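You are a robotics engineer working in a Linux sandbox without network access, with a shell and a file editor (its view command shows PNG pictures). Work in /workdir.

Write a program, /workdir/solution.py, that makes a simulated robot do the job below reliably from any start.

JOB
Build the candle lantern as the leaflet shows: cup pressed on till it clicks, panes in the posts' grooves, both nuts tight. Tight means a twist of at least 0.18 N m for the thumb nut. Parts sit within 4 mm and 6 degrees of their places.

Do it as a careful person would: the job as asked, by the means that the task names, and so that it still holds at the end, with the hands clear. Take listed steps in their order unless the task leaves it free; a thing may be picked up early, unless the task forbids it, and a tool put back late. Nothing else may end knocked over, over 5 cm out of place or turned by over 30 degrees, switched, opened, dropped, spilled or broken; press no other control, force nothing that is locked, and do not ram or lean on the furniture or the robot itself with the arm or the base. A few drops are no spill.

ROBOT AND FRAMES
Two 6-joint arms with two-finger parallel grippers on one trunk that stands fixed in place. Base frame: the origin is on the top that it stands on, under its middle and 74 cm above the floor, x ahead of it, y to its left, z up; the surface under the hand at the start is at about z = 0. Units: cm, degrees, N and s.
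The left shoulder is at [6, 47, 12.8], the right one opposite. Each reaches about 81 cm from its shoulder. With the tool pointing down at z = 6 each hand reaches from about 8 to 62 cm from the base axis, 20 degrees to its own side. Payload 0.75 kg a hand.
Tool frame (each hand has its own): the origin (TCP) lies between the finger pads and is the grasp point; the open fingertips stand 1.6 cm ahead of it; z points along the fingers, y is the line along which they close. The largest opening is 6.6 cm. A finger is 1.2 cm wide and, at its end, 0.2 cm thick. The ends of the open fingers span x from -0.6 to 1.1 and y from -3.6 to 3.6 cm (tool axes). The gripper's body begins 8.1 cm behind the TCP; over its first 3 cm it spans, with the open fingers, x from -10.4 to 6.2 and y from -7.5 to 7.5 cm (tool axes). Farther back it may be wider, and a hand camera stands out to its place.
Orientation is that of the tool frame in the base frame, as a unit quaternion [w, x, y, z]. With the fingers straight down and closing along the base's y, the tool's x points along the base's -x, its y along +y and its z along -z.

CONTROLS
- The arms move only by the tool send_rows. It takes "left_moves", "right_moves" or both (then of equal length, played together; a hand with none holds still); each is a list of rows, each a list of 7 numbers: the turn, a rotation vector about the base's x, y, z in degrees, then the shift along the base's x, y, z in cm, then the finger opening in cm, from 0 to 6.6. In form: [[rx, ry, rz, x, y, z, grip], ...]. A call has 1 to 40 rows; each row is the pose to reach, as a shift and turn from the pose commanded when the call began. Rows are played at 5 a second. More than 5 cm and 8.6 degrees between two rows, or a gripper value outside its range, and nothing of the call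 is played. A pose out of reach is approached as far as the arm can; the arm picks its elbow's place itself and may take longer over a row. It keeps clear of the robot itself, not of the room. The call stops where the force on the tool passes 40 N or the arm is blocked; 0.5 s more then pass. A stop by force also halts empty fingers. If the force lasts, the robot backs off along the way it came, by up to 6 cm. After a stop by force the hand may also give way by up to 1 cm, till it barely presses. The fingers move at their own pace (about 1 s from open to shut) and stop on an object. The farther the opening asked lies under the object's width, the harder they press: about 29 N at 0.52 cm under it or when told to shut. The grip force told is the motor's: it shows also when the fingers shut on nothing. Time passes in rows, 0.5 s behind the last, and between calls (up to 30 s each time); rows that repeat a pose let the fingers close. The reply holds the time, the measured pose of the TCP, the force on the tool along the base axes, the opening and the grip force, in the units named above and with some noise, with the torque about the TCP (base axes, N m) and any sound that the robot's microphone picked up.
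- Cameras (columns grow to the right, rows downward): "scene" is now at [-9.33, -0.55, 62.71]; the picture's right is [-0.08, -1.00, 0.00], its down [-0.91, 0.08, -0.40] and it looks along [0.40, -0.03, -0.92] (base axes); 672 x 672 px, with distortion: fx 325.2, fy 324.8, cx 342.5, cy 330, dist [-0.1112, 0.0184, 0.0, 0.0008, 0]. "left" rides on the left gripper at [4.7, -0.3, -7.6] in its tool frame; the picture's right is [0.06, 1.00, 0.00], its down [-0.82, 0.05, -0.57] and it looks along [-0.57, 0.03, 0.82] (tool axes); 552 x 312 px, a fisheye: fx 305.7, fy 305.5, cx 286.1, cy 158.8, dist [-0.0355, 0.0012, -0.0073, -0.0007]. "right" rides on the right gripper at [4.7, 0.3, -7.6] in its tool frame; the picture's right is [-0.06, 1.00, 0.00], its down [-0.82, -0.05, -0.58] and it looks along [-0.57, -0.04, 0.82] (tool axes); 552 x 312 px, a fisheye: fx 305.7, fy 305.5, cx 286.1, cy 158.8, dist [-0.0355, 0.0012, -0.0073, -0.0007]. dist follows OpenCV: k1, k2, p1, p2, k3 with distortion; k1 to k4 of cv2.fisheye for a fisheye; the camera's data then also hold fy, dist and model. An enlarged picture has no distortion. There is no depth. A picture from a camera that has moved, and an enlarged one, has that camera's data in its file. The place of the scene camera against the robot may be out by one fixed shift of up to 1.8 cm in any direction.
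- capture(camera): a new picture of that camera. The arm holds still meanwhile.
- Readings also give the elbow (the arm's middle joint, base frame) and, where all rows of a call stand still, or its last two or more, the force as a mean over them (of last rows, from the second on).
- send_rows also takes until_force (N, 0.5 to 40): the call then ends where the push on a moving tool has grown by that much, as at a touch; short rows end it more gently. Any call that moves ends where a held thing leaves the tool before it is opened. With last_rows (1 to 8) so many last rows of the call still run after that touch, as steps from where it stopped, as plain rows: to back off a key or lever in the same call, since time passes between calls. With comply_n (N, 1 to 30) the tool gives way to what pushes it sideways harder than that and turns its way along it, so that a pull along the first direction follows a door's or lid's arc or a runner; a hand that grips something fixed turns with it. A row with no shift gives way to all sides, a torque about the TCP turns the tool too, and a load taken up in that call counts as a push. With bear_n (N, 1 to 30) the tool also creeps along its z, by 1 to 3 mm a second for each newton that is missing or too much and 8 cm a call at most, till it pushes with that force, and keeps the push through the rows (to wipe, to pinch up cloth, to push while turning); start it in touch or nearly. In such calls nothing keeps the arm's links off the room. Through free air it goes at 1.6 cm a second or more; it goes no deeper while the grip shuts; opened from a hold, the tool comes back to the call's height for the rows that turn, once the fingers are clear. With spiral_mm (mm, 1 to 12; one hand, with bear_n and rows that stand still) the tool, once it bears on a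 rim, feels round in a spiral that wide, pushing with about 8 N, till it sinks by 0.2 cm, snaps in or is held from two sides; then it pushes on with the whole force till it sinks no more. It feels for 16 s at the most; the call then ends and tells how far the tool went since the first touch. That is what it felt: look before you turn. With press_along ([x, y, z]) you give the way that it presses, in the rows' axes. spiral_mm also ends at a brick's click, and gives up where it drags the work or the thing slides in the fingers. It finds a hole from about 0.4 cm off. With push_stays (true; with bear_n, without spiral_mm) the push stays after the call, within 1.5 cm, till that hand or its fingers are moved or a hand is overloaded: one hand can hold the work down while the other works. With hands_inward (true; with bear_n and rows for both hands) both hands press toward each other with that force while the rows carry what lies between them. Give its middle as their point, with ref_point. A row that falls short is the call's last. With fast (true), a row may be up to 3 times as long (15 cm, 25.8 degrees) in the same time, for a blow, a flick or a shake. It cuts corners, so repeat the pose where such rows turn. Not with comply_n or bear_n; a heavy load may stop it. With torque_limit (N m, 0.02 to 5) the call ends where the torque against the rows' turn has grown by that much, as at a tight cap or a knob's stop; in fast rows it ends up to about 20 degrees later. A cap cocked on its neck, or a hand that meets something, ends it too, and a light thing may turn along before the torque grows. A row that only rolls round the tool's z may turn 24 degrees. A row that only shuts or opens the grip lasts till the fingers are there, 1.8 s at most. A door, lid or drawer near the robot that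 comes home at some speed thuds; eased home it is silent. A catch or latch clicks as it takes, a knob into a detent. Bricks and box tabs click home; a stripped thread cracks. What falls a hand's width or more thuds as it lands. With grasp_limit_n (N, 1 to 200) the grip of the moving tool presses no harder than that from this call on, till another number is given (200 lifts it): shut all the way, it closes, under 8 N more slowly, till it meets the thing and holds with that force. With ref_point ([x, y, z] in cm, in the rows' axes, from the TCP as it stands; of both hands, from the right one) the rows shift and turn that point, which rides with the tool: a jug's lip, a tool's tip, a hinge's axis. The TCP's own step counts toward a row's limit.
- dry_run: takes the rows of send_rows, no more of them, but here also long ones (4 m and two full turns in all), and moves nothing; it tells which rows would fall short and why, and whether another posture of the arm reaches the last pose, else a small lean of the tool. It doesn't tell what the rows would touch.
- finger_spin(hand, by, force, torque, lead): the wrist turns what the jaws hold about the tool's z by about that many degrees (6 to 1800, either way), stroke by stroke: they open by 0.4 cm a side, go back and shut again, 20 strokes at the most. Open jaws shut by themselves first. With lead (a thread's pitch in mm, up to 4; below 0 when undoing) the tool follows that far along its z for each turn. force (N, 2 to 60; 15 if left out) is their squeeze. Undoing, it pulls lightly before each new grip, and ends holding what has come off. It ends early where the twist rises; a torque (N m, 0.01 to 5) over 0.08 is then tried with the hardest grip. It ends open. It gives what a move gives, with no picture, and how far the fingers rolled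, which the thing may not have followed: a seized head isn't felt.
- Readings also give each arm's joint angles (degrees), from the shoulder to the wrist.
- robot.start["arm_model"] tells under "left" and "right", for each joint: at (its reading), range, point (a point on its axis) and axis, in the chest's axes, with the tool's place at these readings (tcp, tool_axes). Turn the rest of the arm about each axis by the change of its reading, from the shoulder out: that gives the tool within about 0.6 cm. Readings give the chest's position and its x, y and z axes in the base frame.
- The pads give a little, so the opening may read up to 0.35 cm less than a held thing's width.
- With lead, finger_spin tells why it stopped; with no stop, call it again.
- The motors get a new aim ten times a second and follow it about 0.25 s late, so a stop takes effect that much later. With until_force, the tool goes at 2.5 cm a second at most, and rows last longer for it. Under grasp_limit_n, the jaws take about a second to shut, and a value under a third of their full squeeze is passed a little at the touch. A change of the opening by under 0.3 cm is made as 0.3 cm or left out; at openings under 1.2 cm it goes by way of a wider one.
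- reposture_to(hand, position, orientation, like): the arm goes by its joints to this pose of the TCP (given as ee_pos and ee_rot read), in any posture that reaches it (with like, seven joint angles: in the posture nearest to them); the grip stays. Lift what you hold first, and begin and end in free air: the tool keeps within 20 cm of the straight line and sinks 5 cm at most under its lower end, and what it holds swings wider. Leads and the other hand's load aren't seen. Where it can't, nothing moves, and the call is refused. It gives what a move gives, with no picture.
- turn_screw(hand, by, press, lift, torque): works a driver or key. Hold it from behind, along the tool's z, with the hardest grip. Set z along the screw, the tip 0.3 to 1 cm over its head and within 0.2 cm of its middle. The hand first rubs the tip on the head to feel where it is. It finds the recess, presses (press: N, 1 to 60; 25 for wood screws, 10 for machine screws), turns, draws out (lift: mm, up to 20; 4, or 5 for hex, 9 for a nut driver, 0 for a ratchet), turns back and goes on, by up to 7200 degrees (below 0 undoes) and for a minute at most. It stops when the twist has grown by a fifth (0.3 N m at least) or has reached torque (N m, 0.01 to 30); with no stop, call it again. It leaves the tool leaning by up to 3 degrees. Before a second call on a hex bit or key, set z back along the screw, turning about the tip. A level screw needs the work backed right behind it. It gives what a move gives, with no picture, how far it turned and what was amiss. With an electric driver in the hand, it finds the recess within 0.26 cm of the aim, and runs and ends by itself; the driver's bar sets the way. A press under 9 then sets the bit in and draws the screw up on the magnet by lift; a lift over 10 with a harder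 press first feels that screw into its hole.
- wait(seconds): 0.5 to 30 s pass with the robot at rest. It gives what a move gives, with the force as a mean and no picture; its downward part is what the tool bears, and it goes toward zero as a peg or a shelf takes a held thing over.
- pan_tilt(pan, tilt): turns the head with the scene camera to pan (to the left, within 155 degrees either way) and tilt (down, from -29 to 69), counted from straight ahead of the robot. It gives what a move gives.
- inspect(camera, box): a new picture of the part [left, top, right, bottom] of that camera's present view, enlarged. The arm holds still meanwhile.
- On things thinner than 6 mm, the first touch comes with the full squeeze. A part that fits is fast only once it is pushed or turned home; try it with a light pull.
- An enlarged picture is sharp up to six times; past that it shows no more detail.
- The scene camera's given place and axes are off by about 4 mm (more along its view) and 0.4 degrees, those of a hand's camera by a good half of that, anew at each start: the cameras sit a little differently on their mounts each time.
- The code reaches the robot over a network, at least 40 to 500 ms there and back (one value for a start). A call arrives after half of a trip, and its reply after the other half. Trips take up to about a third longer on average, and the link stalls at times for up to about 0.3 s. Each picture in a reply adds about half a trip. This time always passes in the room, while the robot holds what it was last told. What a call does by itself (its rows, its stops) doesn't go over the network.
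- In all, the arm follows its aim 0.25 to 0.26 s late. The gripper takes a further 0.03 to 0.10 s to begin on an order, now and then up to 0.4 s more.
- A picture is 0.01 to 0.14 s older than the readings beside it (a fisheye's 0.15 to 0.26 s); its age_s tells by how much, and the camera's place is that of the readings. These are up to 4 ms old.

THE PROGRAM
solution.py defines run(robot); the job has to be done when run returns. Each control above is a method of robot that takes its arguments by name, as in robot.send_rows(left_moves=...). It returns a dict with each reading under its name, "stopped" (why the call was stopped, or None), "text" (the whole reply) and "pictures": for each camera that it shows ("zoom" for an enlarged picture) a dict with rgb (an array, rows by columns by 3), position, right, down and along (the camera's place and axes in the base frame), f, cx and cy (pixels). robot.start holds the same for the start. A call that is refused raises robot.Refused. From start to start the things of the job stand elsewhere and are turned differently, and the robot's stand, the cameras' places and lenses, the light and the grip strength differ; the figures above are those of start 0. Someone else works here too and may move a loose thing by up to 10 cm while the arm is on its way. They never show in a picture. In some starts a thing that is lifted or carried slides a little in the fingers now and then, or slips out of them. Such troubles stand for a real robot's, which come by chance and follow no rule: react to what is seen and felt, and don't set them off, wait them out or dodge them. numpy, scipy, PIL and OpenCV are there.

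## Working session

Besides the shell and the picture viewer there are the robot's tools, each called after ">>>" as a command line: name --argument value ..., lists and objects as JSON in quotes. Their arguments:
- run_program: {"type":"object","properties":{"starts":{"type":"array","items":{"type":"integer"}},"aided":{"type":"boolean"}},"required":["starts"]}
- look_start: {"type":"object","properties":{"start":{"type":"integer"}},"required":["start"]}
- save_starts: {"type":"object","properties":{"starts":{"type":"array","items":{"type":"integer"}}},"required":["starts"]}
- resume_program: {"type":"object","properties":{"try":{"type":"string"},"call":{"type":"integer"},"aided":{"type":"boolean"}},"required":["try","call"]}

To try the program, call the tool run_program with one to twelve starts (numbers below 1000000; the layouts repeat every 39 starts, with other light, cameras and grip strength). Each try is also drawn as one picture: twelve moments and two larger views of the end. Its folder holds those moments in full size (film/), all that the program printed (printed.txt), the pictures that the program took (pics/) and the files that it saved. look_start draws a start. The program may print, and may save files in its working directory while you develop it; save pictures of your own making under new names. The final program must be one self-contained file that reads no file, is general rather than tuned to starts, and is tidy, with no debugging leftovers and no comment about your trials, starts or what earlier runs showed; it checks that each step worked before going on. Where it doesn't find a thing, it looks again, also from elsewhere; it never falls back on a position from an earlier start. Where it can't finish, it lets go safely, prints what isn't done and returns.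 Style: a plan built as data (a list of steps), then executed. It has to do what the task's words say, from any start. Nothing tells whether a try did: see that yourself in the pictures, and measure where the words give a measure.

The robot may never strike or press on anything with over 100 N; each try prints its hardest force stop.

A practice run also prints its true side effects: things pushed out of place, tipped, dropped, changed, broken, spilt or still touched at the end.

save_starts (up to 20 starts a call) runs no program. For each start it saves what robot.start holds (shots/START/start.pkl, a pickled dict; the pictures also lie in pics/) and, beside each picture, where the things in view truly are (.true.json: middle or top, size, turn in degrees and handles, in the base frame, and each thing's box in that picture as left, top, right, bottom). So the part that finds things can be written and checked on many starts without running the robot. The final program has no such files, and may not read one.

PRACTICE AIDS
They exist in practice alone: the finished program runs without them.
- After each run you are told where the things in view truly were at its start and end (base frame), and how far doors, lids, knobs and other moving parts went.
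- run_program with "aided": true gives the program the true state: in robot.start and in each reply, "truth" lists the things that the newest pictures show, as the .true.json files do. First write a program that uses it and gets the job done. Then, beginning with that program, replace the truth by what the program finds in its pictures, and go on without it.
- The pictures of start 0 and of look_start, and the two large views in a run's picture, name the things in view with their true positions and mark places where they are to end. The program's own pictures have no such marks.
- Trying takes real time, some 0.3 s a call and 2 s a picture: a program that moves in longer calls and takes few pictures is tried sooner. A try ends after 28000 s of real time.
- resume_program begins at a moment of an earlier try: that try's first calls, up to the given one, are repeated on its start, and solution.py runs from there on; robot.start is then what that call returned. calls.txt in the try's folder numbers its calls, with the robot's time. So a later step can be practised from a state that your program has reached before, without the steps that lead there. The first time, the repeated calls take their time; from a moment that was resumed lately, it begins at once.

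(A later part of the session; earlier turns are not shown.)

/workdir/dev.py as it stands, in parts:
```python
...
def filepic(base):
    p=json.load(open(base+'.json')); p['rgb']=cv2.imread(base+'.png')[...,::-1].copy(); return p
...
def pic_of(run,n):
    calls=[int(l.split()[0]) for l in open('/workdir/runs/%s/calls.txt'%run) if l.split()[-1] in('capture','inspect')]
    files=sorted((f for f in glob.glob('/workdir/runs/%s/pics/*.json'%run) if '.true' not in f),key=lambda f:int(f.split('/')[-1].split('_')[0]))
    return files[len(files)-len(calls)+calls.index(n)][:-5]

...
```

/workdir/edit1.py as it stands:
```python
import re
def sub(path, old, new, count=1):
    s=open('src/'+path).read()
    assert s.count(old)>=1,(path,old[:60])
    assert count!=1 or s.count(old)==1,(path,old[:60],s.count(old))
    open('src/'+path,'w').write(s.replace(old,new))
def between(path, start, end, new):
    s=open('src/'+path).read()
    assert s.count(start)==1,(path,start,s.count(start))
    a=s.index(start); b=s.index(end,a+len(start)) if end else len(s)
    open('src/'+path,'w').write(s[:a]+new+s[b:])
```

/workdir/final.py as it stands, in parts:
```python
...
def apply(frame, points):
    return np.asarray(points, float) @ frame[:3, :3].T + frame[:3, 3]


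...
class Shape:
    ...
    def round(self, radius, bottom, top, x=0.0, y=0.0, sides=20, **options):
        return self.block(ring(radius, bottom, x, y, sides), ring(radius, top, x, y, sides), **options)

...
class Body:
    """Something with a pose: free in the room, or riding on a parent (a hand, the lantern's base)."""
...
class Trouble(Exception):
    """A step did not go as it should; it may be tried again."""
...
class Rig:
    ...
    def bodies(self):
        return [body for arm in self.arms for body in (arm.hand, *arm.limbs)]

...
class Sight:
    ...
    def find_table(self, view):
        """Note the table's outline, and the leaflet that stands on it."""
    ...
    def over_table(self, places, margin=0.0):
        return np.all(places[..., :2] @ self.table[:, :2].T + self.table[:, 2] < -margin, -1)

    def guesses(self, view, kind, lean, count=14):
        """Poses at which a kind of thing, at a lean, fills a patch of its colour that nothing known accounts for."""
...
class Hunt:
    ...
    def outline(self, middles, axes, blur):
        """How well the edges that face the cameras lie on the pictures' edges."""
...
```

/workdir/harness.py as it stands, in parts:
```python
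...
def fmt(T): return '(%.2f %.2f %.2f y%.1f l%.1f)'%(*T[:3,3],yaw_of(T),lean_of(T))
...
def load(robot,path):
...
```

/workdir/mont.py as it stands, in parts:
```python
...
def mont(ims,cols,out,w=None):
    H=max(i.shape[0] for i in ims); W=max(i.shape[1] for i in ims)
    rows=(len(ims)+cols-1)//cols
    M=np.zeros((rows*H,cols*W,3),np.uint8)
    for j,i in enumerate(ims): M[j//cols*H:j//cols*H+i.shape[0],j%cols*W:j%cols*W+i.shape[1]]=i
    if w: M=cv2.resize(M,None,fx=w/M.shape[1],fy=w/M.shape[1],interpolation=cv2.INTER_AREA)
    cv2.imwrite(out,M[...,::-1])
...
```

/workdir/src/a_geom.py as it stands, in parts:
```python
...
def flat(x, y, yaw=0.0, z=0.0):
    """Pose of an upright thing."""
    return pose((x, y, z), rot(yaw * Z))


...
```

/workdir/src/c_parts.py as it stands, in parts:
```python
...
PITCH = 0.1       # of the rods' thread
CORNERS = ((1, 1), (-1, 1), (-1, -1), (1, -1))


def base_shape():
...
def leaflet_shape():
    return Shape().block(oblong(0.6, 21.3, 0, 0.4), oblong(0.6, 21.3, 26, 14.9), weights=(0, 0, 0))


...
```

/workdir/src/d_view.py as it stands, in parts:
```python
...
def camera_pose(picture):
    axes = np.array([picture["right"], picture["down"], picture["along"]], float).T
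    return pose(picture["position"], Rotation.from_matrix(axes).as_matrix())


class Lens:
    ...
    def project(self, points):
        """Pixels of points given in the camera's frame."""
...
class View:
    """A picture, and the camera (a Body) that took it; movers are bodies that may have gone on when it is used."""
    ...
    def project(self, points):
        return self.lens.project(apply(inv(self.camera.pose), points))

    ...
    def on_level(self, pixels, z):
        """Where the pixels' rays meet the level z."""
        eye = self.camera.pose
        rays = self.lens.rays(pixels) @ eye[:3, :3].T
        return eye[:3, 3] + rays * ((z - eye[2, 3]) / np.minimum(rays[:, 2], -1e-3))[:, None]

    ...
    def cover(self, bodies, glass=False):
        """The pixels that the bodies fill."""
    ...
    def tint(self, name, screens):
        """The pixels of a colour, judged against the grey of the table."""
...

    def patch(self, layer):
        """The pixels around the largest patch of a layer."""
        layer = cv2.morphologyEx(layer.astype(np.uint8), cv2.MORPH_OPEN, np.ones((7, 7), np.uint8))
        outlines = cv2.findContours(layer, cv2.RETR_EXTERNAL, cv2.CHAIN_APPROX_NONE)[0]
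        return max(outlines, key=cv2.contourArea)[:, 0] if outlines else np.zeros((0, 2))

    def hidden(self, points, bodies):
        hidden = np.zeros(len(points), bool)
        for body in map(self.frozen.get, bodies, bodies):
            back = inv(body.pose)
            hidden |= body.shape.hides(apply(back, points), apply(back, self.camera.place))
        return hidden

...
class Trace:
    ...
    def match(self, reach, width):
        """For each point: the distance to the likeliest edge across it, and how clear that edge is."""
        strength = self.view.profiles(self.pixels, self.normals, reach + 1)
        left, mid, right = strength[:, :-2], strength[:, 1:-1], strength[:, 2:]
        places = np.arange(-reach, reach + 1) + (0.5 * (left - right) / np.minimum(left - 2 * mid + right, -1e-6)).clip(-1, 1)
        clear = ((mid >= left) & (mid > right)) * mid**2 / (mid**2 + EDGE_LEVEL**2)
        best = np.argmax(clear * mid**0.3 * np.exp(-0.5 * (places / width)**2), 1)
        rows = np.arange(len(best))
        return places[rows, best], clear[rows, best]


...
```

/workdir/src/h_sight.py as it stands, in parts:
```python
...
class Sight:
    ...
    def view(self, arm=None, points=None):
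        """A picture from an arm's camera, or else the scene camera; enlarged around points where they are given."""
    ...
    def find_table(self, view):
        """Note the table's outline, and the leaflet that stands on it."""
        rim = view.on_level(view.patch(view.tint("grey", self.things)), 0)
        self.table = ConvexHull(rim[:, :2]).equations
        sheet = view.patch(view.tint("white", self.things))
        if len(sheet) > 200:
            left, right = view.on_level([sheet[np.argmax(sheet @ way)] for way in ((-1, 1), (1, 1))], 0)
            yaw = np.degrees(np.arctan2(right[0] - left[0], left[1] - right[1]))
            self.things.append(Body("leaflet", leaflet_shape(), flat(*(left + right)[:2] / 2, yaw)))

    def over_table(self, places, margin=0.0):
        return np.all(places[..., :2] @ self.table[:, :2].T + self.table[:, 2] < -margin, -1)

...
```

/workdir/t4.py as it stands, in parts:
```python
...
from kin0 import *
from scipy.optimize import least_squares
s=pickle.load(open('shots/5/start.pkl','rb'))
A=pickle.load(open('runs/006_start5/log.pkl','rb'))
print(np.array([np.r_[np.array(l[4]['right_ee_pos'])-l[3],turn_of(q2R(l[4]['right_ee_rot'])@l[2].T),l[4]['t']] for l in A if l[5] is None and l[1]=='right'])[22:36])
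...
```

View /workdir/o.jpg

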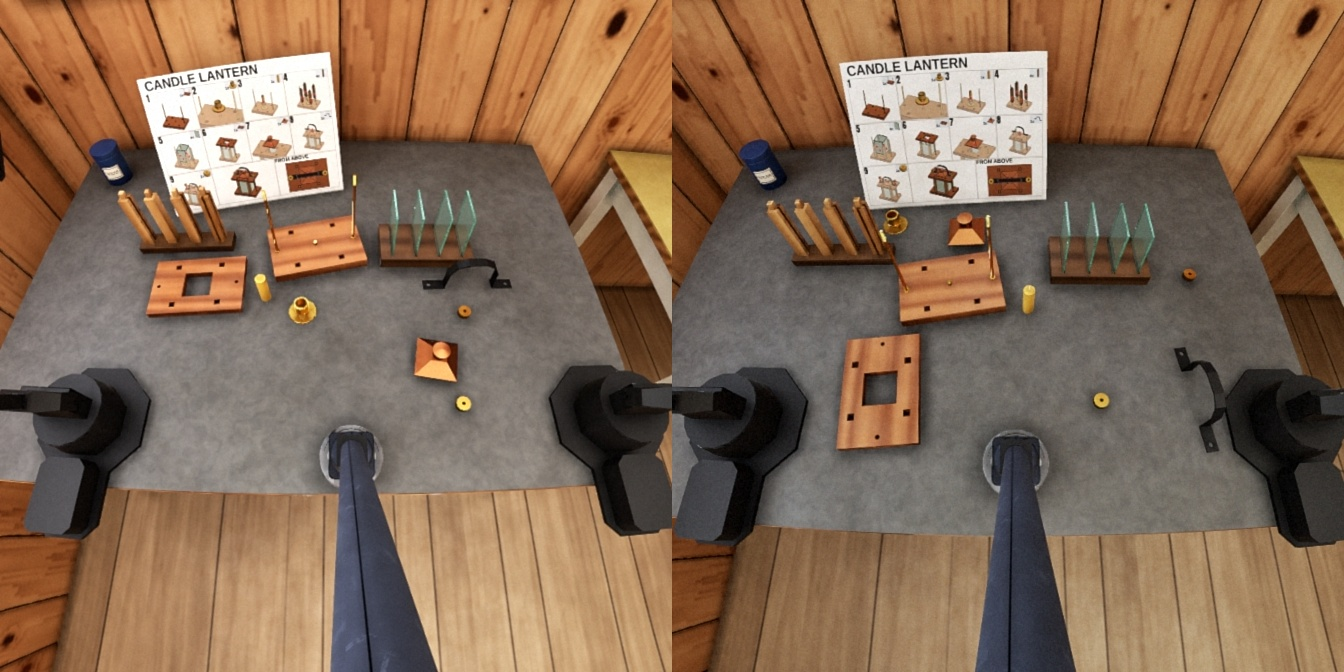

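```bash
cd /workdir; cat > t42.py <<'EOF'
from x1 import *
def show(run,state='state_5.pkl'):
    b,plan,k=load(None,run+'/'+state)
    p=filepic(pic_of(run,6)); v=View(p,b.sight.head,b.rig.bodies())
    b.sight.find_table(v)
    print([ (t.name,fmt(t.pose)) for t in b.things if t.name=='leaflet'])
    im=v.rgb.copy(); cov=v.cover(b.things); im[cov]=im[cov]//2+np.array([0,0,120],np.uint8)
    t=v.tint('warm',b.things); im2=v.rgb.copy(); im2[t]=(255,0,255)
    for kind in LARGE[:3]:
        print(kind.name,[(round(s,2),fmt(f)) for s,f in b.sight.guesses(v,kind,0)][:6])
    return im,im2
ims=[]
for r in sys.argv[1:]: ims+=show(r)
mont(ims,2,'o.jpg')
EOF
python3 t42.py 063_start144 063_start149; grep -v "^\[[0-9]* [0-9]*s\] still" runs/063_start149/log.txt | cut -c1-200 | head -40
```

```text
[('leaflet', '(66.40 23.04 0.00 y-1.8 l0.0)')]
frame [(np.float64(0.9), '(43.00 5.00 0.00 y-66.0 l0.0)'), (np.float64(0.82), '(44.67 5.00 0.00 y-84.0 l0.0)'), (np.float64(0.73), '(44.67 6.67 0.00 y-66.0 l0.0)'), (np.float64(0.7), '(43.00 5.00 0.00 y-36.0 l0.0)'), (np.float64(0.68), '(44.67 6.67 0.00 y-36.0 l0.0)'), (np.float64(0.65), '(44.67 5.00 0.00 y78.0 l0.0)')]
base [(np.float64(0.92), '(43.00 5.00 0.00 y-78.0 l0.0)'), (np.float64(0.76), '(43.00 6.67 0.00 y-60.0 l0.0)'), (np.float64(0.67), '(44.67 5.00 0.00 y84.0 l0.0)'), (np.float64(0.67), '(44.67 8.33 0.00 y12.0 l0.0)'), (np.float64(0.65), '(44.67 6.67 0.00 y-78.0 l0.0)'), (np.float64(0.64), '(43.00 5.00 0.00 y-36.0 l0.0)')]
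post rack [(np.float64(0.83), '(39.33 3.33 0.00 y6.0 l0.0)'), (np.float64(0.81), '(41.17 -18.67 0.00 y-6.0 l0.0)'), (np.float64(0.72), '(41.17 3.33 0.00 y24.0 l0.0)'), (np.float64(0.71), '(30.17 25.33 0.00 y6.0 l0.0)'), (np.float64(0.7), '(37.50 7.00 0.00 y84.0 l0.0)'), (np.float64(0.69), '(41.17 5.17 0.00 y-6.0 l0.0)')]
[('leaflet', '(58.96 13.70 0.00 y3.2 l0.0)')]
frame [(np.float64(0.77), '(11.33 23.33 0.00 y-12.0 l0.0)'), (np.float64(0.67), '(9.67 21.67 0.00 y12.0 l0.0)'), (np.float64(0.67), '(9.67 21.67 0.00 y-6.0 l0.0)'), (np.float64(0.67), '(31.33 11.67 0.00 y-30.0 l0.0)'), (np.float64(0.67), '(31.33 11.67 0.00 y-48.0 l0.0)'), (np.float64(0.65), '(11.33 20.00 0.00 y18.0 l0.0)')]
base [(np.float64(0.77), '(11.33 21.67 0.00 y-12.0 l0.0)'), (np.float64(0.69), '(9.67 21.67 0.00 y12.0 l0.0)'), (np.float64(0.65), '(33.00 8.33 0.00 y6.0 l0.0)'), (np.float64(0.65), '(31.33 10.00 0.00 y-36.0 l0.0)'), (np.float64(0.65), '(11.33 20.00 0.00 y18.0 l0.0)'), (np.float64(0.64), '(39.67 -16.67 0.00 y-84.0 l0.0)')]
post rack [(np.float64(0.89), '(37.50 -18.67 0.00 y0.0 l0.0)'), (np.float64(0.86), '(28.33 10.67 0.00 y6.0 l0.0)'), (np.float64(0.71), '(13.67 18.00 0.00 y84.0 l0.0)'), (np.float64(0.71), '(10.00 18.00 0.00 y-84.0 l0.0)'), (np.float64(0.71), '(6.33 18.00 0.00 y-84.0 l0.0)'), (np.float64(0.7), '(32.00 7.00 0.00 y-30.0 l0.0)')]
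[0 0s] ===== clear the view  cpu 1 rss 89 20:10
[5 7s] ===== find the parts  cpu 1 rss 133 20:10
[6 7s] frame 0 0.77 0.86 [12.47 23.56] 6.0
[6 7s] base 0 0.66 0.79 [33.87 12.78] -80.0
[6 7s] pane rack 0 0.86 0.65 [ 40.6  -17.52] -1.0
[6 7s] pane rack 0 0.75 0.6 [ 40.55 -17.43] 2.0
[6 7s] pane rack 0 0.69 0.65 [ 40.57 -17.55] -0.0
[9 7s] hood 0 0.87 0.78 [48.34 10.27] 2.0
[9 7s] hood 0 0.79 0.78 [48.38 10.25] 2.0
[10 7s]    close hood 0 0.83 [48.39 10.28]
[10 7s] strap 0 0.85 0.83 [ 10.89 -32.36] 6.0
[11 7s]    close strap 0 0.67 [ 10.91 -32.45]
[11 7s] cup 0 0.69 0.43 [ 35.58 -35.49] 0.0
[12 7s]    close cup 0 0.17 [ 35.35 -35.55]
[12 7s] candle 0 0.97 0.88 [29.14 -2.85] -0.0
[13 7s]    close candle 0 0.8 [29.1  -2.87]
[13 7s] nut 0 1.0 0.91 [ 36.83 -36.5 ] -0.0
[14 7s]    close nut 0 0.84 [ 36.8  -36.48]
[14 7s] nut 0 1.0 0.88 [ 10.14 -14.99] 0.0
[15 7s]    close nut 0 0.87 [ 10.14 -14.99]
[16 7s] ===== learn the arms' errors  cpu 9 rss 201 20:10
[18 21s] look l OK base 0.82/257 | hand [-0.5  -0.43  0.05 -1.1   0.17 -3.59] | base [ 0. -0.  0.  0.  0.  0.] 0.2s
[20 25s] look l OK base 0.84/225 | hand [0.29 0.07 0.12 0.14 0.23 0.01] | base [-0.01 -0.01 -0.    0.   -0.   -0.  ] 0.2s
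[22 32s] look l OK base 0.82/251 | hand [-0.13  0.03 -0.09  0.27  0.12 -0.  ] | base [ 0.02 -0.    0.   -0.    0.   -0.01] 0.2s
[24 36s] look l OK base 0.86/226 | hand [-0.01 -0.   -0.03  0.05  0.03  0.01] | base [ 0.  0.  0. -0. -0. -0.] 0.2s
[26 41s] look l OK frame 0.86/221 | hand [-0.05 -0.02  0.09  0.07 -0.02 -0.04] | frame [ 0.    0.   -0.   -0.    0.    0.01] 0.2s
[28 46s] look l OK frame 0.87/220 | hand [ 0.01  0.03  0.02  0.05  0.02 -0.04] | frame [-0.   -0.01 -0.   -0.    0.    0.01] 0.2s
[31 58s] look r OK base 0.86/261 | hand [ 0.33 -1.11 -0.3  -4.41 -2.   -0.7 ] | base [ 0. -0. -0.  0.  0.  0.] 0.2s
[33 62s] look r OK base 0.91/229 | hand [ 0.05  0.11 -0.1   0.08  0.15  0.09] | base [-0.   -0.01  0.   -0.   -0.   -0.01] 0.2s
[35 68s] look r OK base 0.92/218 | hand [-0.05 -0.03  0.05  0.18  0.13  0.04] | base [ 0.  0. -0. -0. -0.  0.] 0.2s
[37 72s] look r OK base 0.88/222 | hand [ 0.   -0.02 -0.   -0.03  0.05  0.07] | base [ 0.    0.   -0.    0.   -0.   -0.02] 0.2s
[39 78s] look r OK pane r 0.73/120 | hand [ 0.14  0.03  0.04  0.05 -0.01  0.01] | pane rack [-0.01 -0.01  0.    0.   -0.    0.  ] 0.2s
[41 82s] look r OK pane r 0.73/116 | hand [ 0.04 -0.    0.02 -0.04 -0.12 -0.01] | pane rack [-0.01  0.   -0.    0.   -0.    0.  ] 0.2s
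[41 82s] ===== find the hidden parts  cpu 13 rss 201 20:11
[51 102s] post rack 0 0.56 0.46 [ 68.57 -29.85] 61.0
[58 115s] ===== press the cup on  cpu 15 rss 201 20:12
[58 115s]    map frame (12.09 23.31 -0.00 y5.8 l0.0)
[58 115s]    map base (33.37 12.65 0.00 y-80.0 l0.0)
[58 115s]    map post rack (68.57 -29.85 -0.00 y61.2 l0.0)
[58 115s]    map pane rack (40.09 -17.32 0.00 y-0.1 l0.0)
```

View /workdir/o.jpg

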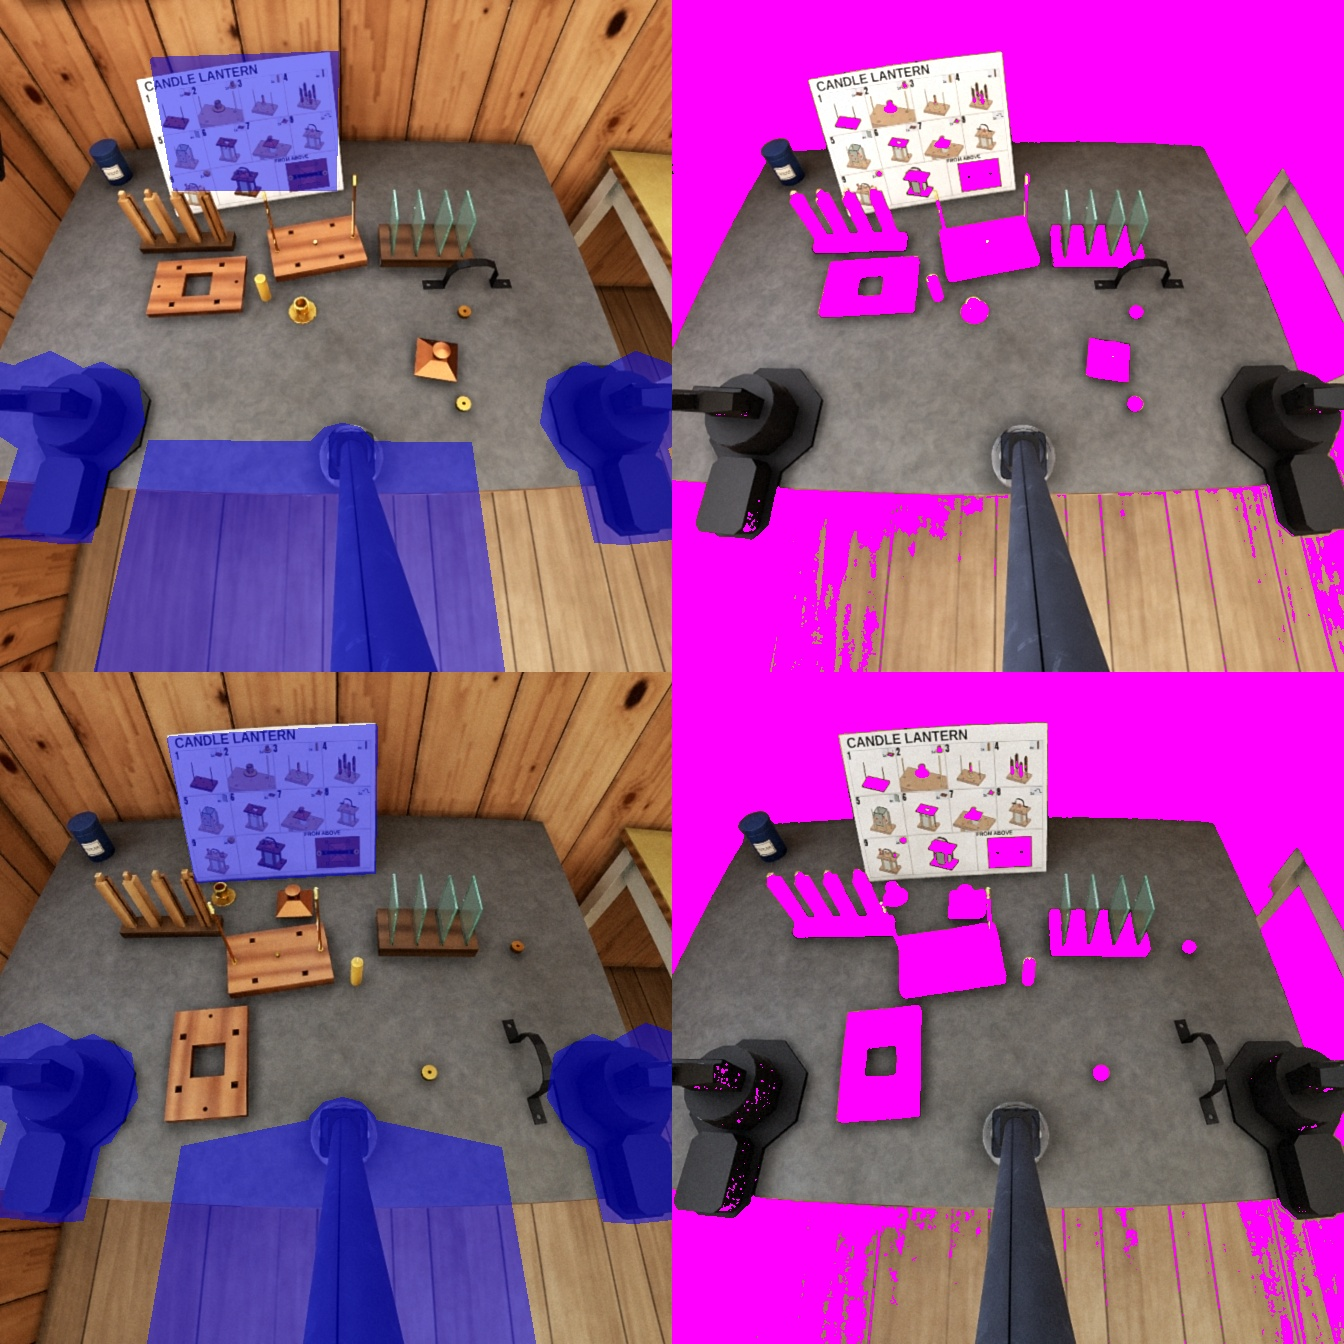

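```bash
cd /workdir; cat > t42.py <<'EOF'
from x1 import *
def show(run,state='state_5.pkl'):
    b,plan,k=load(None,run+'/'+state)
    p=filepic(pic_of(run,6)); v=View(p,b.sight.head,b.rig.bodies())
    b.sight.find_table(v)
    t=v.tint('grey',b.things); im=v.rgb.copy(); im[t]=im[t]//2+np.array([0,100,0],np.uint8)
    floor=v.on_level(np.argwhere(np.ones_like(t))[:, ::-1], 0).reshape(*t.shape,3)
    ot=b.sight.over_table(floor).astype(np.uint8); im[cv2.morphologyEx(ot,cv2.MORPH_GRADIENT,np.ones((3,3)))>0]=(255,0,0)
    for t in b.things:
        if t.name=='leaflet':
            for c in t.shape.corners: cv2.polylines(im,[cv2.convexHull(np.rint(v.project(apply(t.pose,c))).astype(np.int32))],True,(0,0,255),2)
    return cv2.resize(im[:520],None,fx=0.6,fy=0.6,interpolation=cv2.INTER_AREA)
mont([show(r) for r in sys.argv[1:]],4,'o.jpg')
EOF
python3 t42.py 063_start1{40,41,42,43,44,45,46,47,48,49,50,51}
```

```text
(no output)
```

View /workdir/o.jpg

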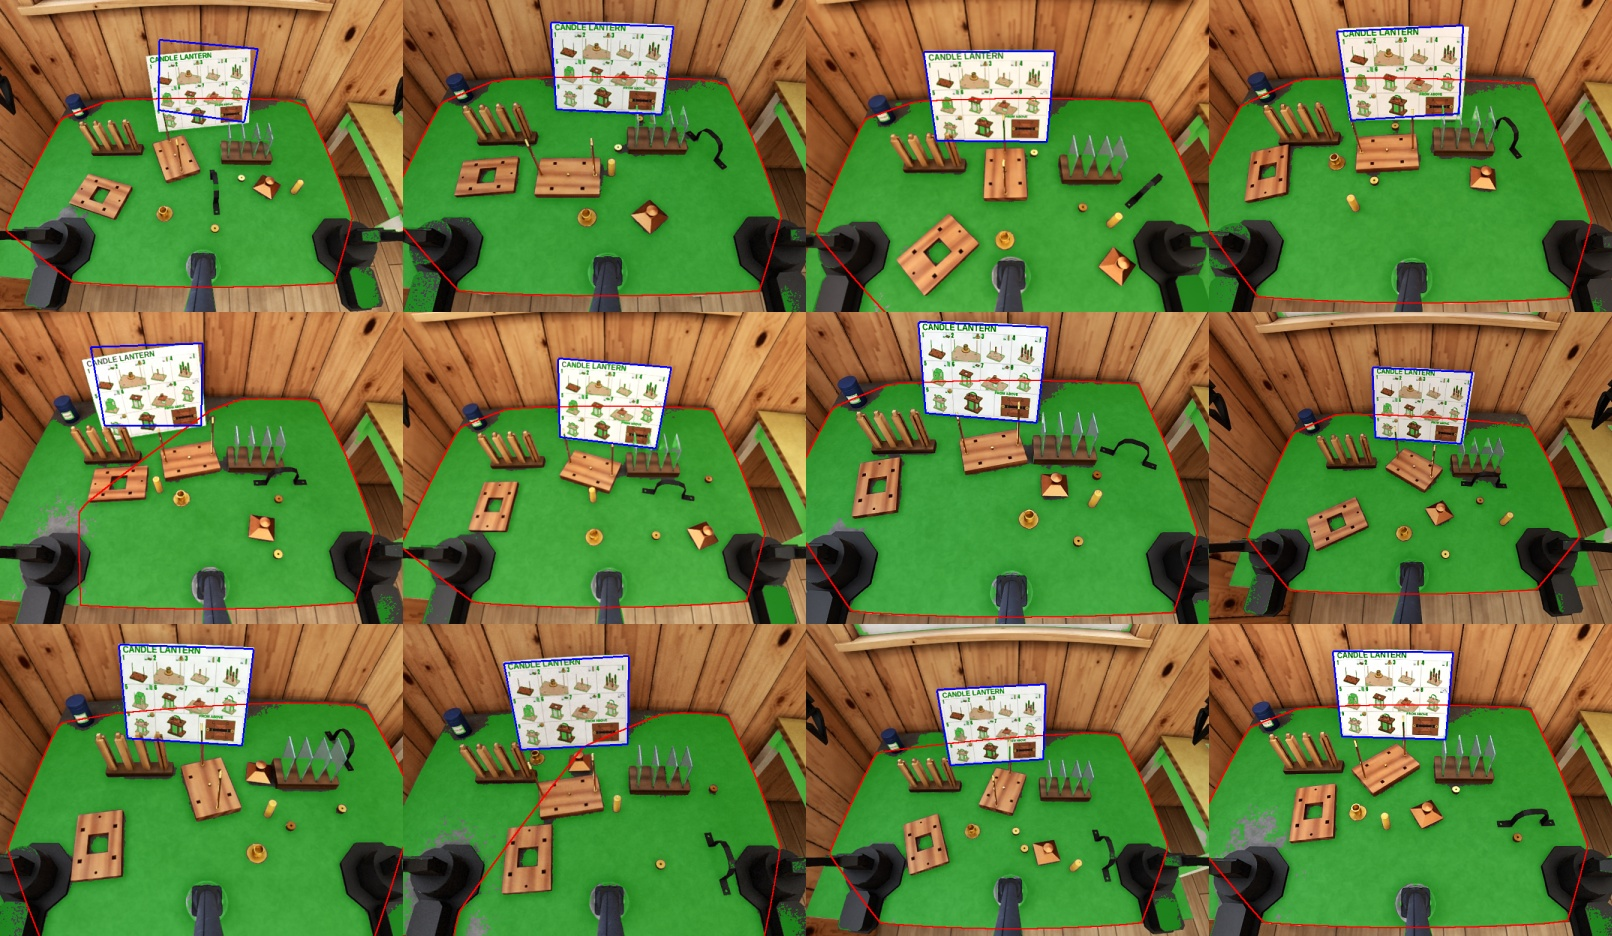

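```bash
cd /workdir; head -20 src/a_geom.py; sed -n 1,72p src/d_view.py; for d in runs/*_start*; do if [ -f $d/pics/007_scene.json ] && grep -q "^5 .*capture" $d/calls.txt && grep -q "^4 .*pan_tilt" $d/calls.txt; then echo -n "$(basename $d) "; fi; done | fold -w 200; ls runs/063_start140/pics | grep true | head -3
```

```text
from functools import cache, cached_property
from itertools import islice, pairwise, product

import cv2
import numpy as np
from scipy.spatial import ConvexHull
from scipy.spatial.transform import Rotation

X, Y, Z = np.eye(3)


# ---------------------------------------------------------------- geometry (cm, degrees)

def rot(vector):
    """Rotation matrix of a rotation vector in degrees."""
    return cv2.Rodrigues(np.radians(np.asarray(vector, float)))[0]


def turn_of(matrix):
    """Rotation vector, in degrees, of a rotation matrix or a pose."""


# ---------------------------------------------------------------- pictures

def camera_pose(picture):
    axes = np.array([picture["right"], picture["down"], picture["along"]], float).T
    return pose(picture["position"], Rotation.from_matrix(axes).as_matrix())


class Lens:
    def __init__(self, picture):
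        self.focal = np.array([picture["f"], picture.get("fy", picture["f"])])
        self.centre = np.array([picture["cx"], picture["cy"]])
        self.size = np.array(picture["rgb"].shape[1::-1])
        self.model = picture.get("model")
        self.dist = np.asarray(picture.get("dist", np.zeros(5)), float)

    def project(self, points):
        """Pixels of points given in the camera's frame."""
        plane = points[..., :2] / np.maximum(points[..., 2:], 1e-3)
        k = self.dist
        if self.model == "fisheye":
            radius = np.maximum(length(plane), 1e-9)[..., None]
            a = np.minimum(np.arctan(radius), 1.3)
            plane = plane / radius * a * (1 + k[0] * a**2 + k[1] * a**4 + k[2] * a**6 + k[3] * a**8)
        elif self.model:
            plane = plane.clip(-3, 3)
            x, y = plane[..., 0], plane[..., 1]
            r2 = x * x + y * y
            gain = 1 + k[0] * r2 + k[1] * r2**2 + k[4] * r2**3
            plane = np.stack([x * gain + 2 * k[2] * x * y + k[3] * (r2 + 2 * x * x),
                              y * gain + 2 * k[3] * x * y + k[2] * (r2 + 2 * y * y)], -1)
        return plane * self.focal + self.centre - PIXEL_CENTRE

    def rays(self, pixels):
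        """Directions, in the camera's frame, of pixels."""
        pixels = np.asarray(pixels, float).reshape(-1, 1, 2) + PIXEL_CENTRE
        matrix = np.array([[self.focal[0], 0, self.centre[0]], [0, self.focal[1], self.centre[1]], [0, 0, 1]])
        undo = cv2.fisheye.undistortPoints if self.model == "fisheye" else cv2.undistortPoints
        plane = undo(pixels, matrix, self.dist).reshape(-1, 2)
        return unit(np.c_[plane, np.ones(len(plane))])


PIXEL_CENTRE = 0.5


class View:
    """A picture, and the camera (a Body) that took it; movers are bodies that may have gone on when it is used."""

    def __init__(self, picture, camera, movers=()):
        self.rgb, self.lens, self.camera = picture["rgb"], Lens(picture), camera
        self.frozen = {body: Body(body.name, body.shape, body.pose) for body in movers}
        light = cv2.GaussianBlur(np.sqrt(self.rgb.astype(np.float32) + 12) * 16, (0, 0), 0.8)
        self.slopes = [cv2.Sobel(light, cv2.CV_32F, *order, ksize=3) / 8 for order in ((1, 0), (0, 1))]
        self._maps = {}

    def project(self, points):
        return self.lens.project(apply(inv(self.camera.pose), points))

    def inside(self, pixels, margin=3):
        return np.all((pixels > margin) & (pixels < self.lens.size - 1 - margin), -1)

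    def on_level(self, pixels, z):
        """Where the pixels' rays meet the level z."""
        eye = self.camera.pose
        rays = self.lens.rays(pixels) @ eye[:3, :3].T
        return eye[:3, 3] + rays * ((z - eye[2, 3]) / np.minimum(rays[:, 2], -1e-3))[:, None]

    def read(self, layer, points):
        """What a layer as large as the picture holds at the points' pixels."""
        pixels = np.rint(self.project(points)).astype(int).clip(0, self.lens.size - 1)
        return layer[pixels[..., 1], pixels[..., 0]]
061_start101 061_start102 061_start103 061_start109 061_start113 061_start127 061_start132 062_start101 062_start102 062_start103 062_start105 062_start106 062_start107 062_start108 062_start109 062_s
tart113 062_start127 062_start132 063_start140 063_start141 063_start142 063_start143 063_start144 063_start145 063_start146 063_start147 063_start148 063_start149 063_start150 063_start151 
```

```bash
cd /workdir; cat > e2.py <<'EOF'
from edit1 import *
sub('a_geom.py','''from scipy.spatial import ConvexHull
''','''from scipy.optimize import least_squares
from scipy.spatial import ConvexHull
''')
between('d_view.py','''    def patch(self, layer):''','''    def hidden(''','''    def patches(self, layer):
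        """The pixels around each large patch of a layer, the largest first."""
        layer = cv2.morphologyEx(layer.astype(np.uint8), cv2.MORPH_CLOSE, np.ones((3, 3), np.uint8))
        layer = cv2.morphologyEx(layer, cv2.MORPH_OPEN, np.ones((7, 7), np.uint8))
        outlines = sorted(cv2.findContours(layer, cv2.RETR_EXTERNAL, cv2.CHAIN_APPROX_NONE)[0], key=cv2.contourArea)
        return [outline[:, 0] for outline in outlines[::-1] if cv2.contourArea(outline) > 2500]

''')
between('h_sight.py','''        rim = view.on_level(view.patch(''','''    def over_table(''','''        rims = [view.on_level(patch, 0)[:, :2] for patch in view.patches(view.tint("grey", self.things))]
        rims = [rim for rim in rims if np.all(np.abs(np.median(rim, 0) - (30, 0)) < (42, 62))]
        if not rims:
            raise Trouble("the table is not to be seen")
        self.table = ConvexHull(np.vstack(rims)).equations
        for sheet in view.patches(view.tint("white", self.things))[:1]:
            corners = sheet[np.argmax(sheet @ np.transpose(CORNERS), 0)]
            site = least_squares(lambda site: (view.project(apply(flat(*site), LEAFLET)) - corners).ravel(),
                                 (60, 10, 0), loss="soft_l1").x
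            self.things.append(Body("leaflet", leaflet_shape(), flat(*site)))

''')
sub('c_parts.py','''CORNERS = ((1, 1), (-1, 1), (-1, -1), (1, -1))
''','''CORNERS = ((1, 1), (-1, 1), (-1, -1), (1, -1))
LEAFLET = np.array([(0, -21.3, 0), (0, 21.3, 0), (14.3, 21.3, 26), (14.3, -21.3, 26)])  # the corners of its face
''')
sub('d_view.py','''        places = np.arange(-reach, reach + 1) + (0.5 * (left - right) / np.minimum(left - 2 * mid + right, -1e-6)).clip(-1, 1)
''','''        vertex = 0.5 * (left - right) / np.minimum(left - 2 * mid + right, -1e-6)
        places = np.arange(-reach, reach + 1) + vertex.clip(-1, 1)
''')
EOF
python3 e2.py; cat > t42.py <<'EOF'
from x1 import *
def first_scene(run):
    fs=sorted(glob.glob('runs/%s/pics/00[1-9]_scene.json'%run)); return fs[min(1,len(fs)-1)][:-5]
def show(run):
    b,plan,k=load(None,'063_start140/state_5.pkl')
    p=filepic(first_scene(run)); b.sight.head.pose=camera_pose(p); v=View(p,b.sight.head,b.rig.bodies())
    b.sight.find_table(v)
    t=v.tint('grey',b.things); im=v.rgb.copy()
    floor=v.on_level(np.argwhere(np.ones_like(t))[:, ::-1], 0).reshape(*t.shape,3)
    ot=b.sight.over_table(floor).astype(np.uint8); im[cv2.morphologyEx(ot,cv2.MORPH_GRADIENT,np.ones((4,4)))>0]=(255,0,0)
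    for t in b.things:
        if t.name=='leaflet':
            cv2.polylines(im,[np.rint(v.project(apply(t.pose,LEAFLET))).astype(np.int32)],True,(0,0,255),3); print(run,fmt(t.pose),end='; ')
    return cv2.resize(im[:540],None,fx=0.4,fy=0.4,interpolation=cv2.INTER_AREA)
mont([show(os.path.basename(r)) for r in sys.argv[1:]],6,'o.jpg')
EOF
python3 t42.py runs/063_* runs/058_* runs/039_*
```

```text
063_start140 (62.94 0.62 0.00 y8.0 l0.0); 063_start141 (64.84 -0.11 0.00 y-3.8 l0.0); 063_start142 (50.60 7.83 0.00 y-1.2 l0.0); 063_start143 (59.96 3.90 0.00 y-0.2 l0.0); 063_start144 (63.74 22.59 0.00 y6.0 l0.0); 063_start145 (58.80 0.73 0.00 y-9.3 l0.0); 063_start146 (64.86 11.89 0.00 y-8.1 l0.0); 063_start147 (63.86 -2.12 0.00 y-6.3 l0.0); 063_start148 (58.91 8.00 0.00 y-5.6 l0.0); 063_start149 (59.39 13.78 0.00 y3.3 l0.0); 063_start150 (56.35 6.58 0.00 y4.3 l0.0); 063_start151 (64.69 8.84 0.00 y-3.6 l0.0); Traceback (most recent call last):
  File "/workdir/t42.py", line 15, in <module>
    mont([show(os.path.basename(r)) for r in sys.argv[1:]],6,'o.jpg')
          ~~~~^^^^^^^^^^^^^^^^^^^^^
  File "/workdir/t42.py", line 6, in show
    p=filepic(first_scene(run)); b.sight.head.pose=camera_pose(p); v=View(p,b.sight.head,b.rig.bodies())
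              ~~~~~~~~~~~^^^^^
  File "/workdir/t42.py", line 3, in first_scene
    fs=sorted(glob.glob('runs/%s/pics/00[1-9]_scene.json'%run)); return fs[min(1,len(fs)-1)][:-5]
                                                                        ~~^^^^^^^^^^^^^^^^^^
IndexError: list index out of range
```

View /workdir/o.jpg

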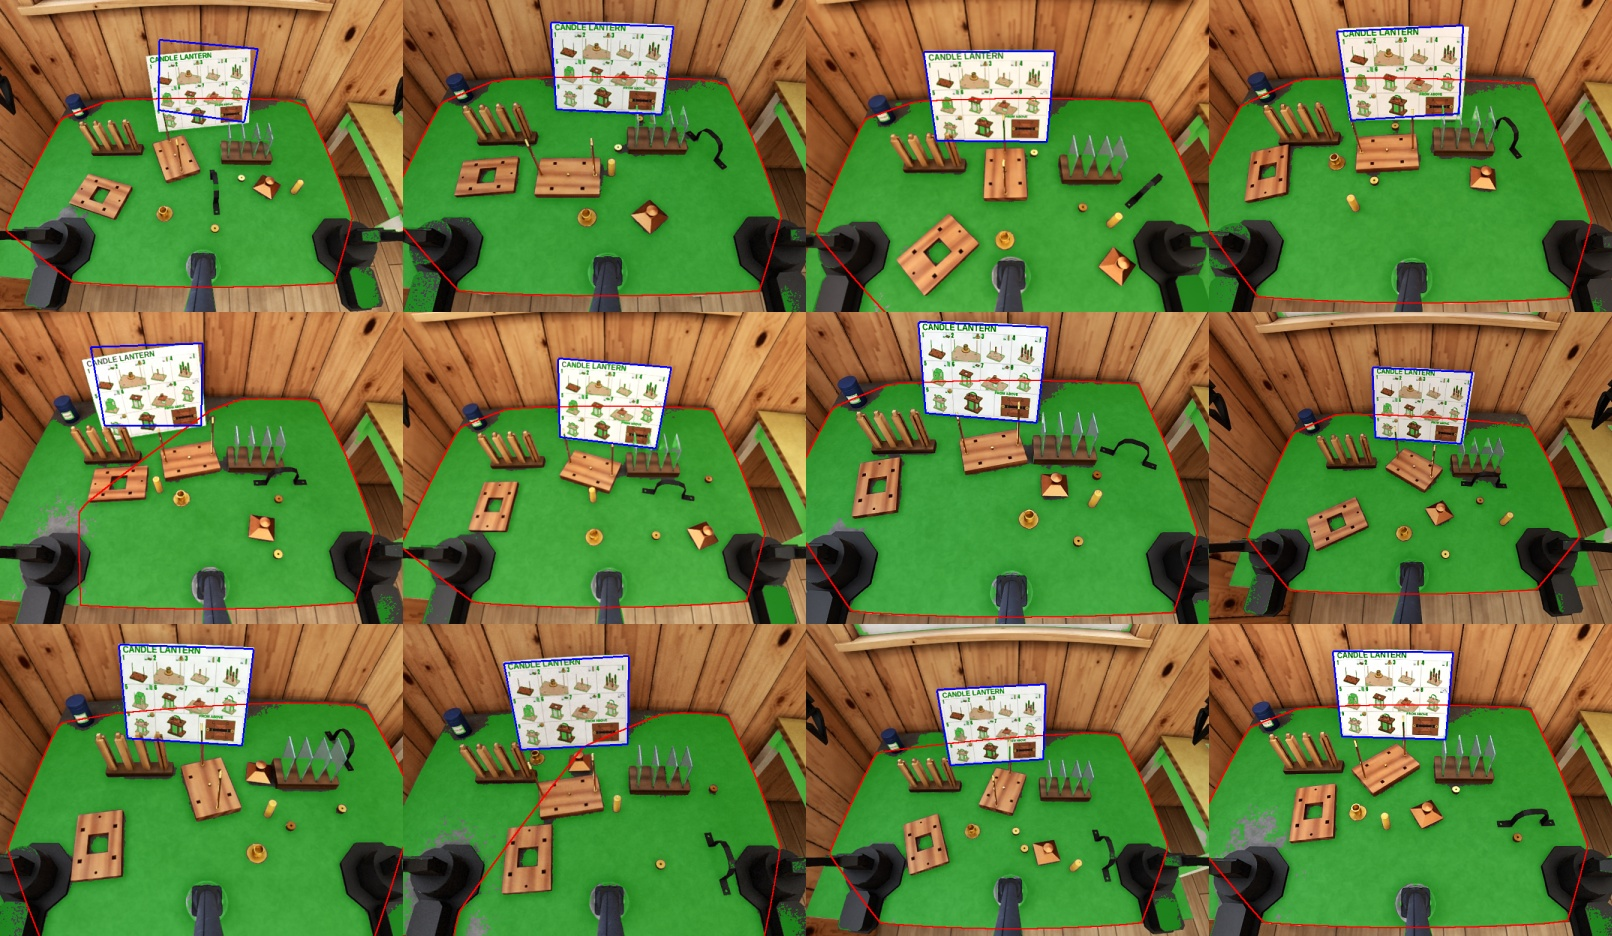

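```bash
cd /workdir; python3 t42.py runs/063_* runs/062_* >/dev/null; ls shots | wc -l; ls shots | tr '\n' ' '
```

```text
39
0 1 10 11 12 13 14 15 16 17 18 19 2 20 21 22 23 24 25 26 27 28 29 3 30 31 32 33 34 35 36 37 38 4 5 6 7 8 9 
```

View /workdir/o.jpg

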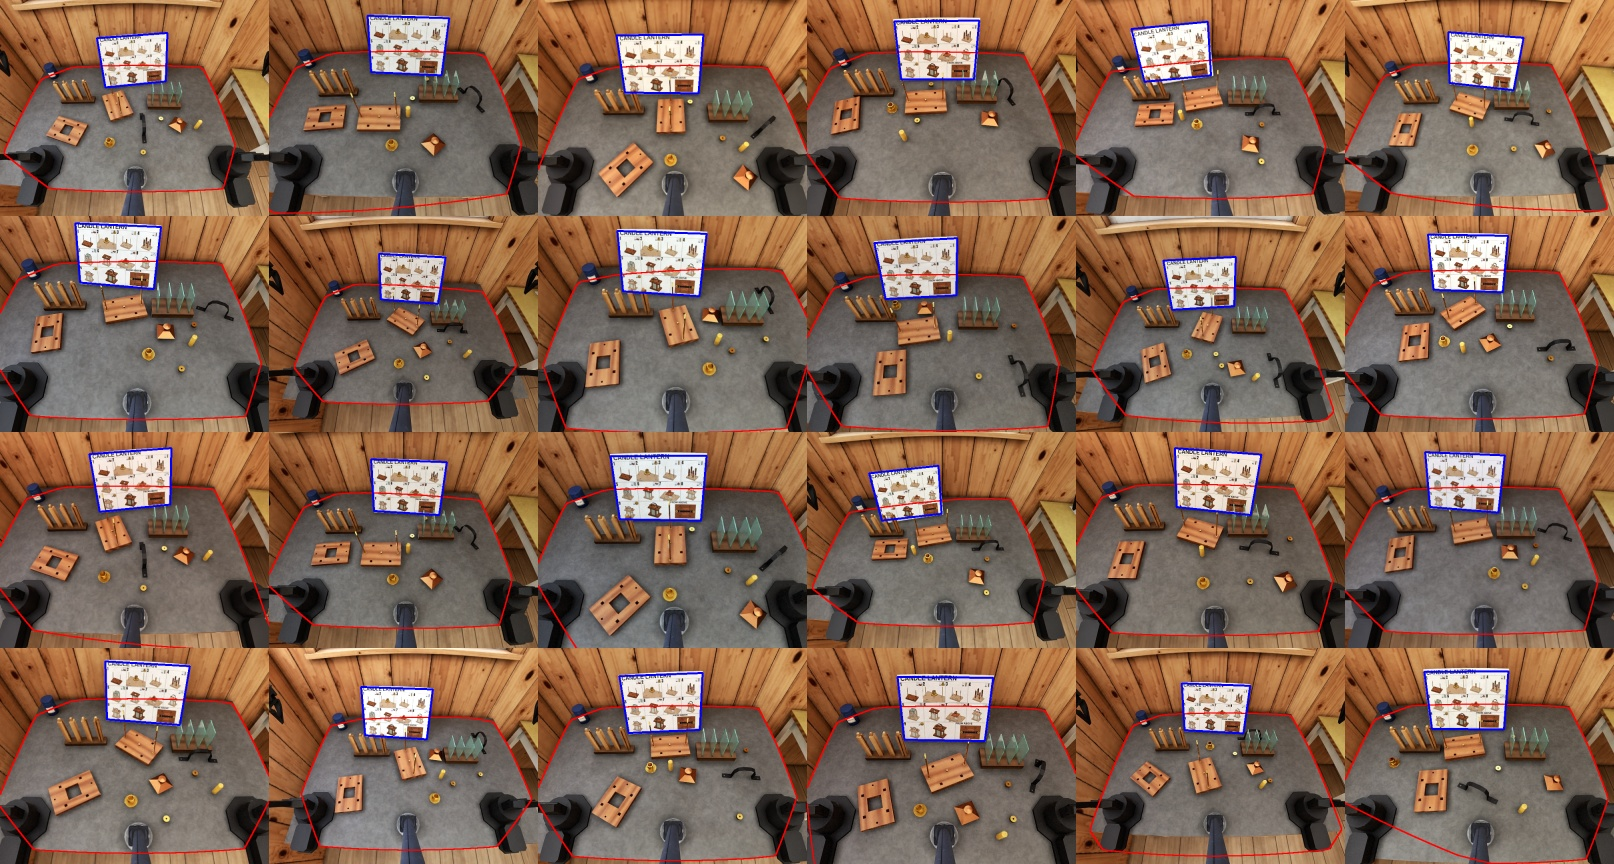

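```bash
cd /workdir; python3 - <<'EOF'
from edit1 import *
sub('h_sight.py','np.median(rim, 0) - (30, 0)) < (42, 62))','np.median(rim, 0) - (40, 0)) < (32, 62))')
EOF
L=runs/063_start148/log.txt; grep -n "pane\|strap" $L | grep -v still | head -24 | cut -c1-220; grep -A14 "===== slide pane 1" $L | cut -c1-220; ls runs/063_start148/ov | tail -14 | tr '\n' ' '
```

```text
11:[9 7s] pane rack 0 0.66 0.48 [ 41.45 -37.51] 0.0
14:[10 7s] strap 0 0.69 0.8 [ 53.71 -48.35] 11.0
15:[10 7s] strap 0 0.62 0.45 [63.46 41.64] 27.0
16:[11 7s]    close strap 0 0.53 [ 53.79 -48.45]
17:[12 7s]    close strap 0 0.21 [63.5  41.52]
46:[41 97s] look r FAIL pane r 0.47/116 | hand [0. 0. 0. 0. 0. 0.] | pane rack [0. 0. 0. 0. 0. 0.] 0.1s
47:[43 102s] look r FAIL pane r 0.31/126 | hand [0. 0. 0. 0. 0. 0.] | pane rack [0. 0. 0. 0. 0. 0.] 0.1s
53:[43 102s]    map pane rack (40.96 -37.29 0.00 y0.1 l0.0)
55:[43 102s]    map strap (53.30 -48.23 0.00 y11.3 l0.0)
64:[43 102s]    map pane (40.97 -44.79 0.50 y0.1 l0.0)
65:[43 102s]    map pane (40.96 -39.79 0.50 y0.1 l0.0)
66:[43 102s]    map pane (40.96 -34.79 0.50 y0.1 l0.0)
67:[43 102s]    map pane (40.95 -29.79 0.50 y0.1 l0.0)
152:[279 569s] ===== slide pane 1 in  cpu 47 rss 239 20:20
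159:[308 637s] WAY pane 4 right 3.5
160:[311 648s] look r FAIL pane 0.26/38 pane r 0.33/75 | hand [0. 0. 0. 0. 0. 0.] | pane [0. 0. 0. 0. 0. 0.] | pane rack [0. 0. 0. 0. 0. 0.] 0.1s
161:[311 648s] PRINT slide pane 1 in: the pane is not where it was
170:[315 656s] WAY pane 4 right 3.5
171:[317 660s] look r FAIL pane 0.10/53 pane r 0.37/76 | hand [0. 0. 0. 0. 0. 0.] | pane [0. 0. 0. 0. 0. 0.] | pane rack [0. 0. 0. 0. 0. 0.] 0.2s
172:[317 660s] PRINT slide pane 1 in: the pane is not where it was
181:[321 668s] WAY pane 4 right 3.5
182:[323 673s] look r FAIL pane 0.49/45 pane r 0.37/77 | hand [0. 0. 0. 0. 0. 0.] | pane [0. 0. 0. 0. 0. 0.] | pane rack [0. 0. 0. 0. 0. 0.] 0.1s
183:[323 673s] PRINT slide pane 1 in: the pane is not where it was
192:[327 680s] WAY pane 4 right 3.5
[279 569s] ===== slide pane 1 in  cpu 47 rss 239 20:20
[279 569s] CARRY 0.5 [16. -6.] 45.0 30 1.5 [(0, 35), (0, 35)] []
[283 584s] look l OK base 0.86/300 cup 0.73/108 candle 0.80/50 post 0.78/175 | hand [-0.03 -0.03 -0.02  0.03 -0.11 -0.02] | base [ 0.01  0.    0.   -0.    0.   -0.03] 0.8s
[286 592s] look r OK base 0.82/315 cup 0.72/118 candle 0.77/74 post 0.77/269 | hand [-0.06 -0.05 -0.04  0.02 -0.01 -0.01] | base [ 0.    0.    0.    0.    0.   -0.02] 0.8s
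[288 592s] look l OK base 0.83/272 cup 0.72/108 candle 0.81/50 post 0.79/175 | hand [-0.02 -0.   -0.    0.05 -0.03 -0.02] | base [ 0. -0.  0.  0.  0.  0.] 0.7s
[294 605s] look r OK base 0.80/290 cup 0.69/122 candle 0.76/73 post 0.76/252 | hand [-0.02 -0.   -0.01  0.02 -0.    0.02] | base [-0.   -0.   -0.    0.    0.   -0.01] 0.8s
[308 637s] look - OK base 0.86/271 cup 0.64/97 candle 0.85/52 post 0.78/220 | hand  | base [ 0.14  0.02  0.   -0.   -0.   -0.74] 0.5s
[308 637s] WAY pane 4 right 3.5
[311 648s] look r FAIL pane 0.26/38 pane r 0.33/75 | hand [0. 0. 0. 0. 0. 0.] | pane [0. 0. 0. 0. 0. 0.] | pane rack [0. 0. 0. 0. 0. 0.] 0.1s
[311 648s] PRINT slide pane 1 in: the pane is not where it was
[315 656s] still frame 0.96 1.0 [-0.02  0.  ]
[315 656s] still base 0.73 1.0 [0.   0.01]
[315 656s] still post rack 0.9 1.0 [-0.06  0.02]
[315 656s] still pane rack 0.48 1.0 [ 0.   -0.01]
[315 656s] still hood 0.82 1.0 [ 0.02 -0.01]
0286.jpg 0288.jpg 0294.jpg 0308.jpg 0311.jpg 0317.jpg 0323.jpg 0329.jpg 0335.jpg 0340.jpg 0345.jpg 0350.jpg 0355.jpg 0360.jpg 
```

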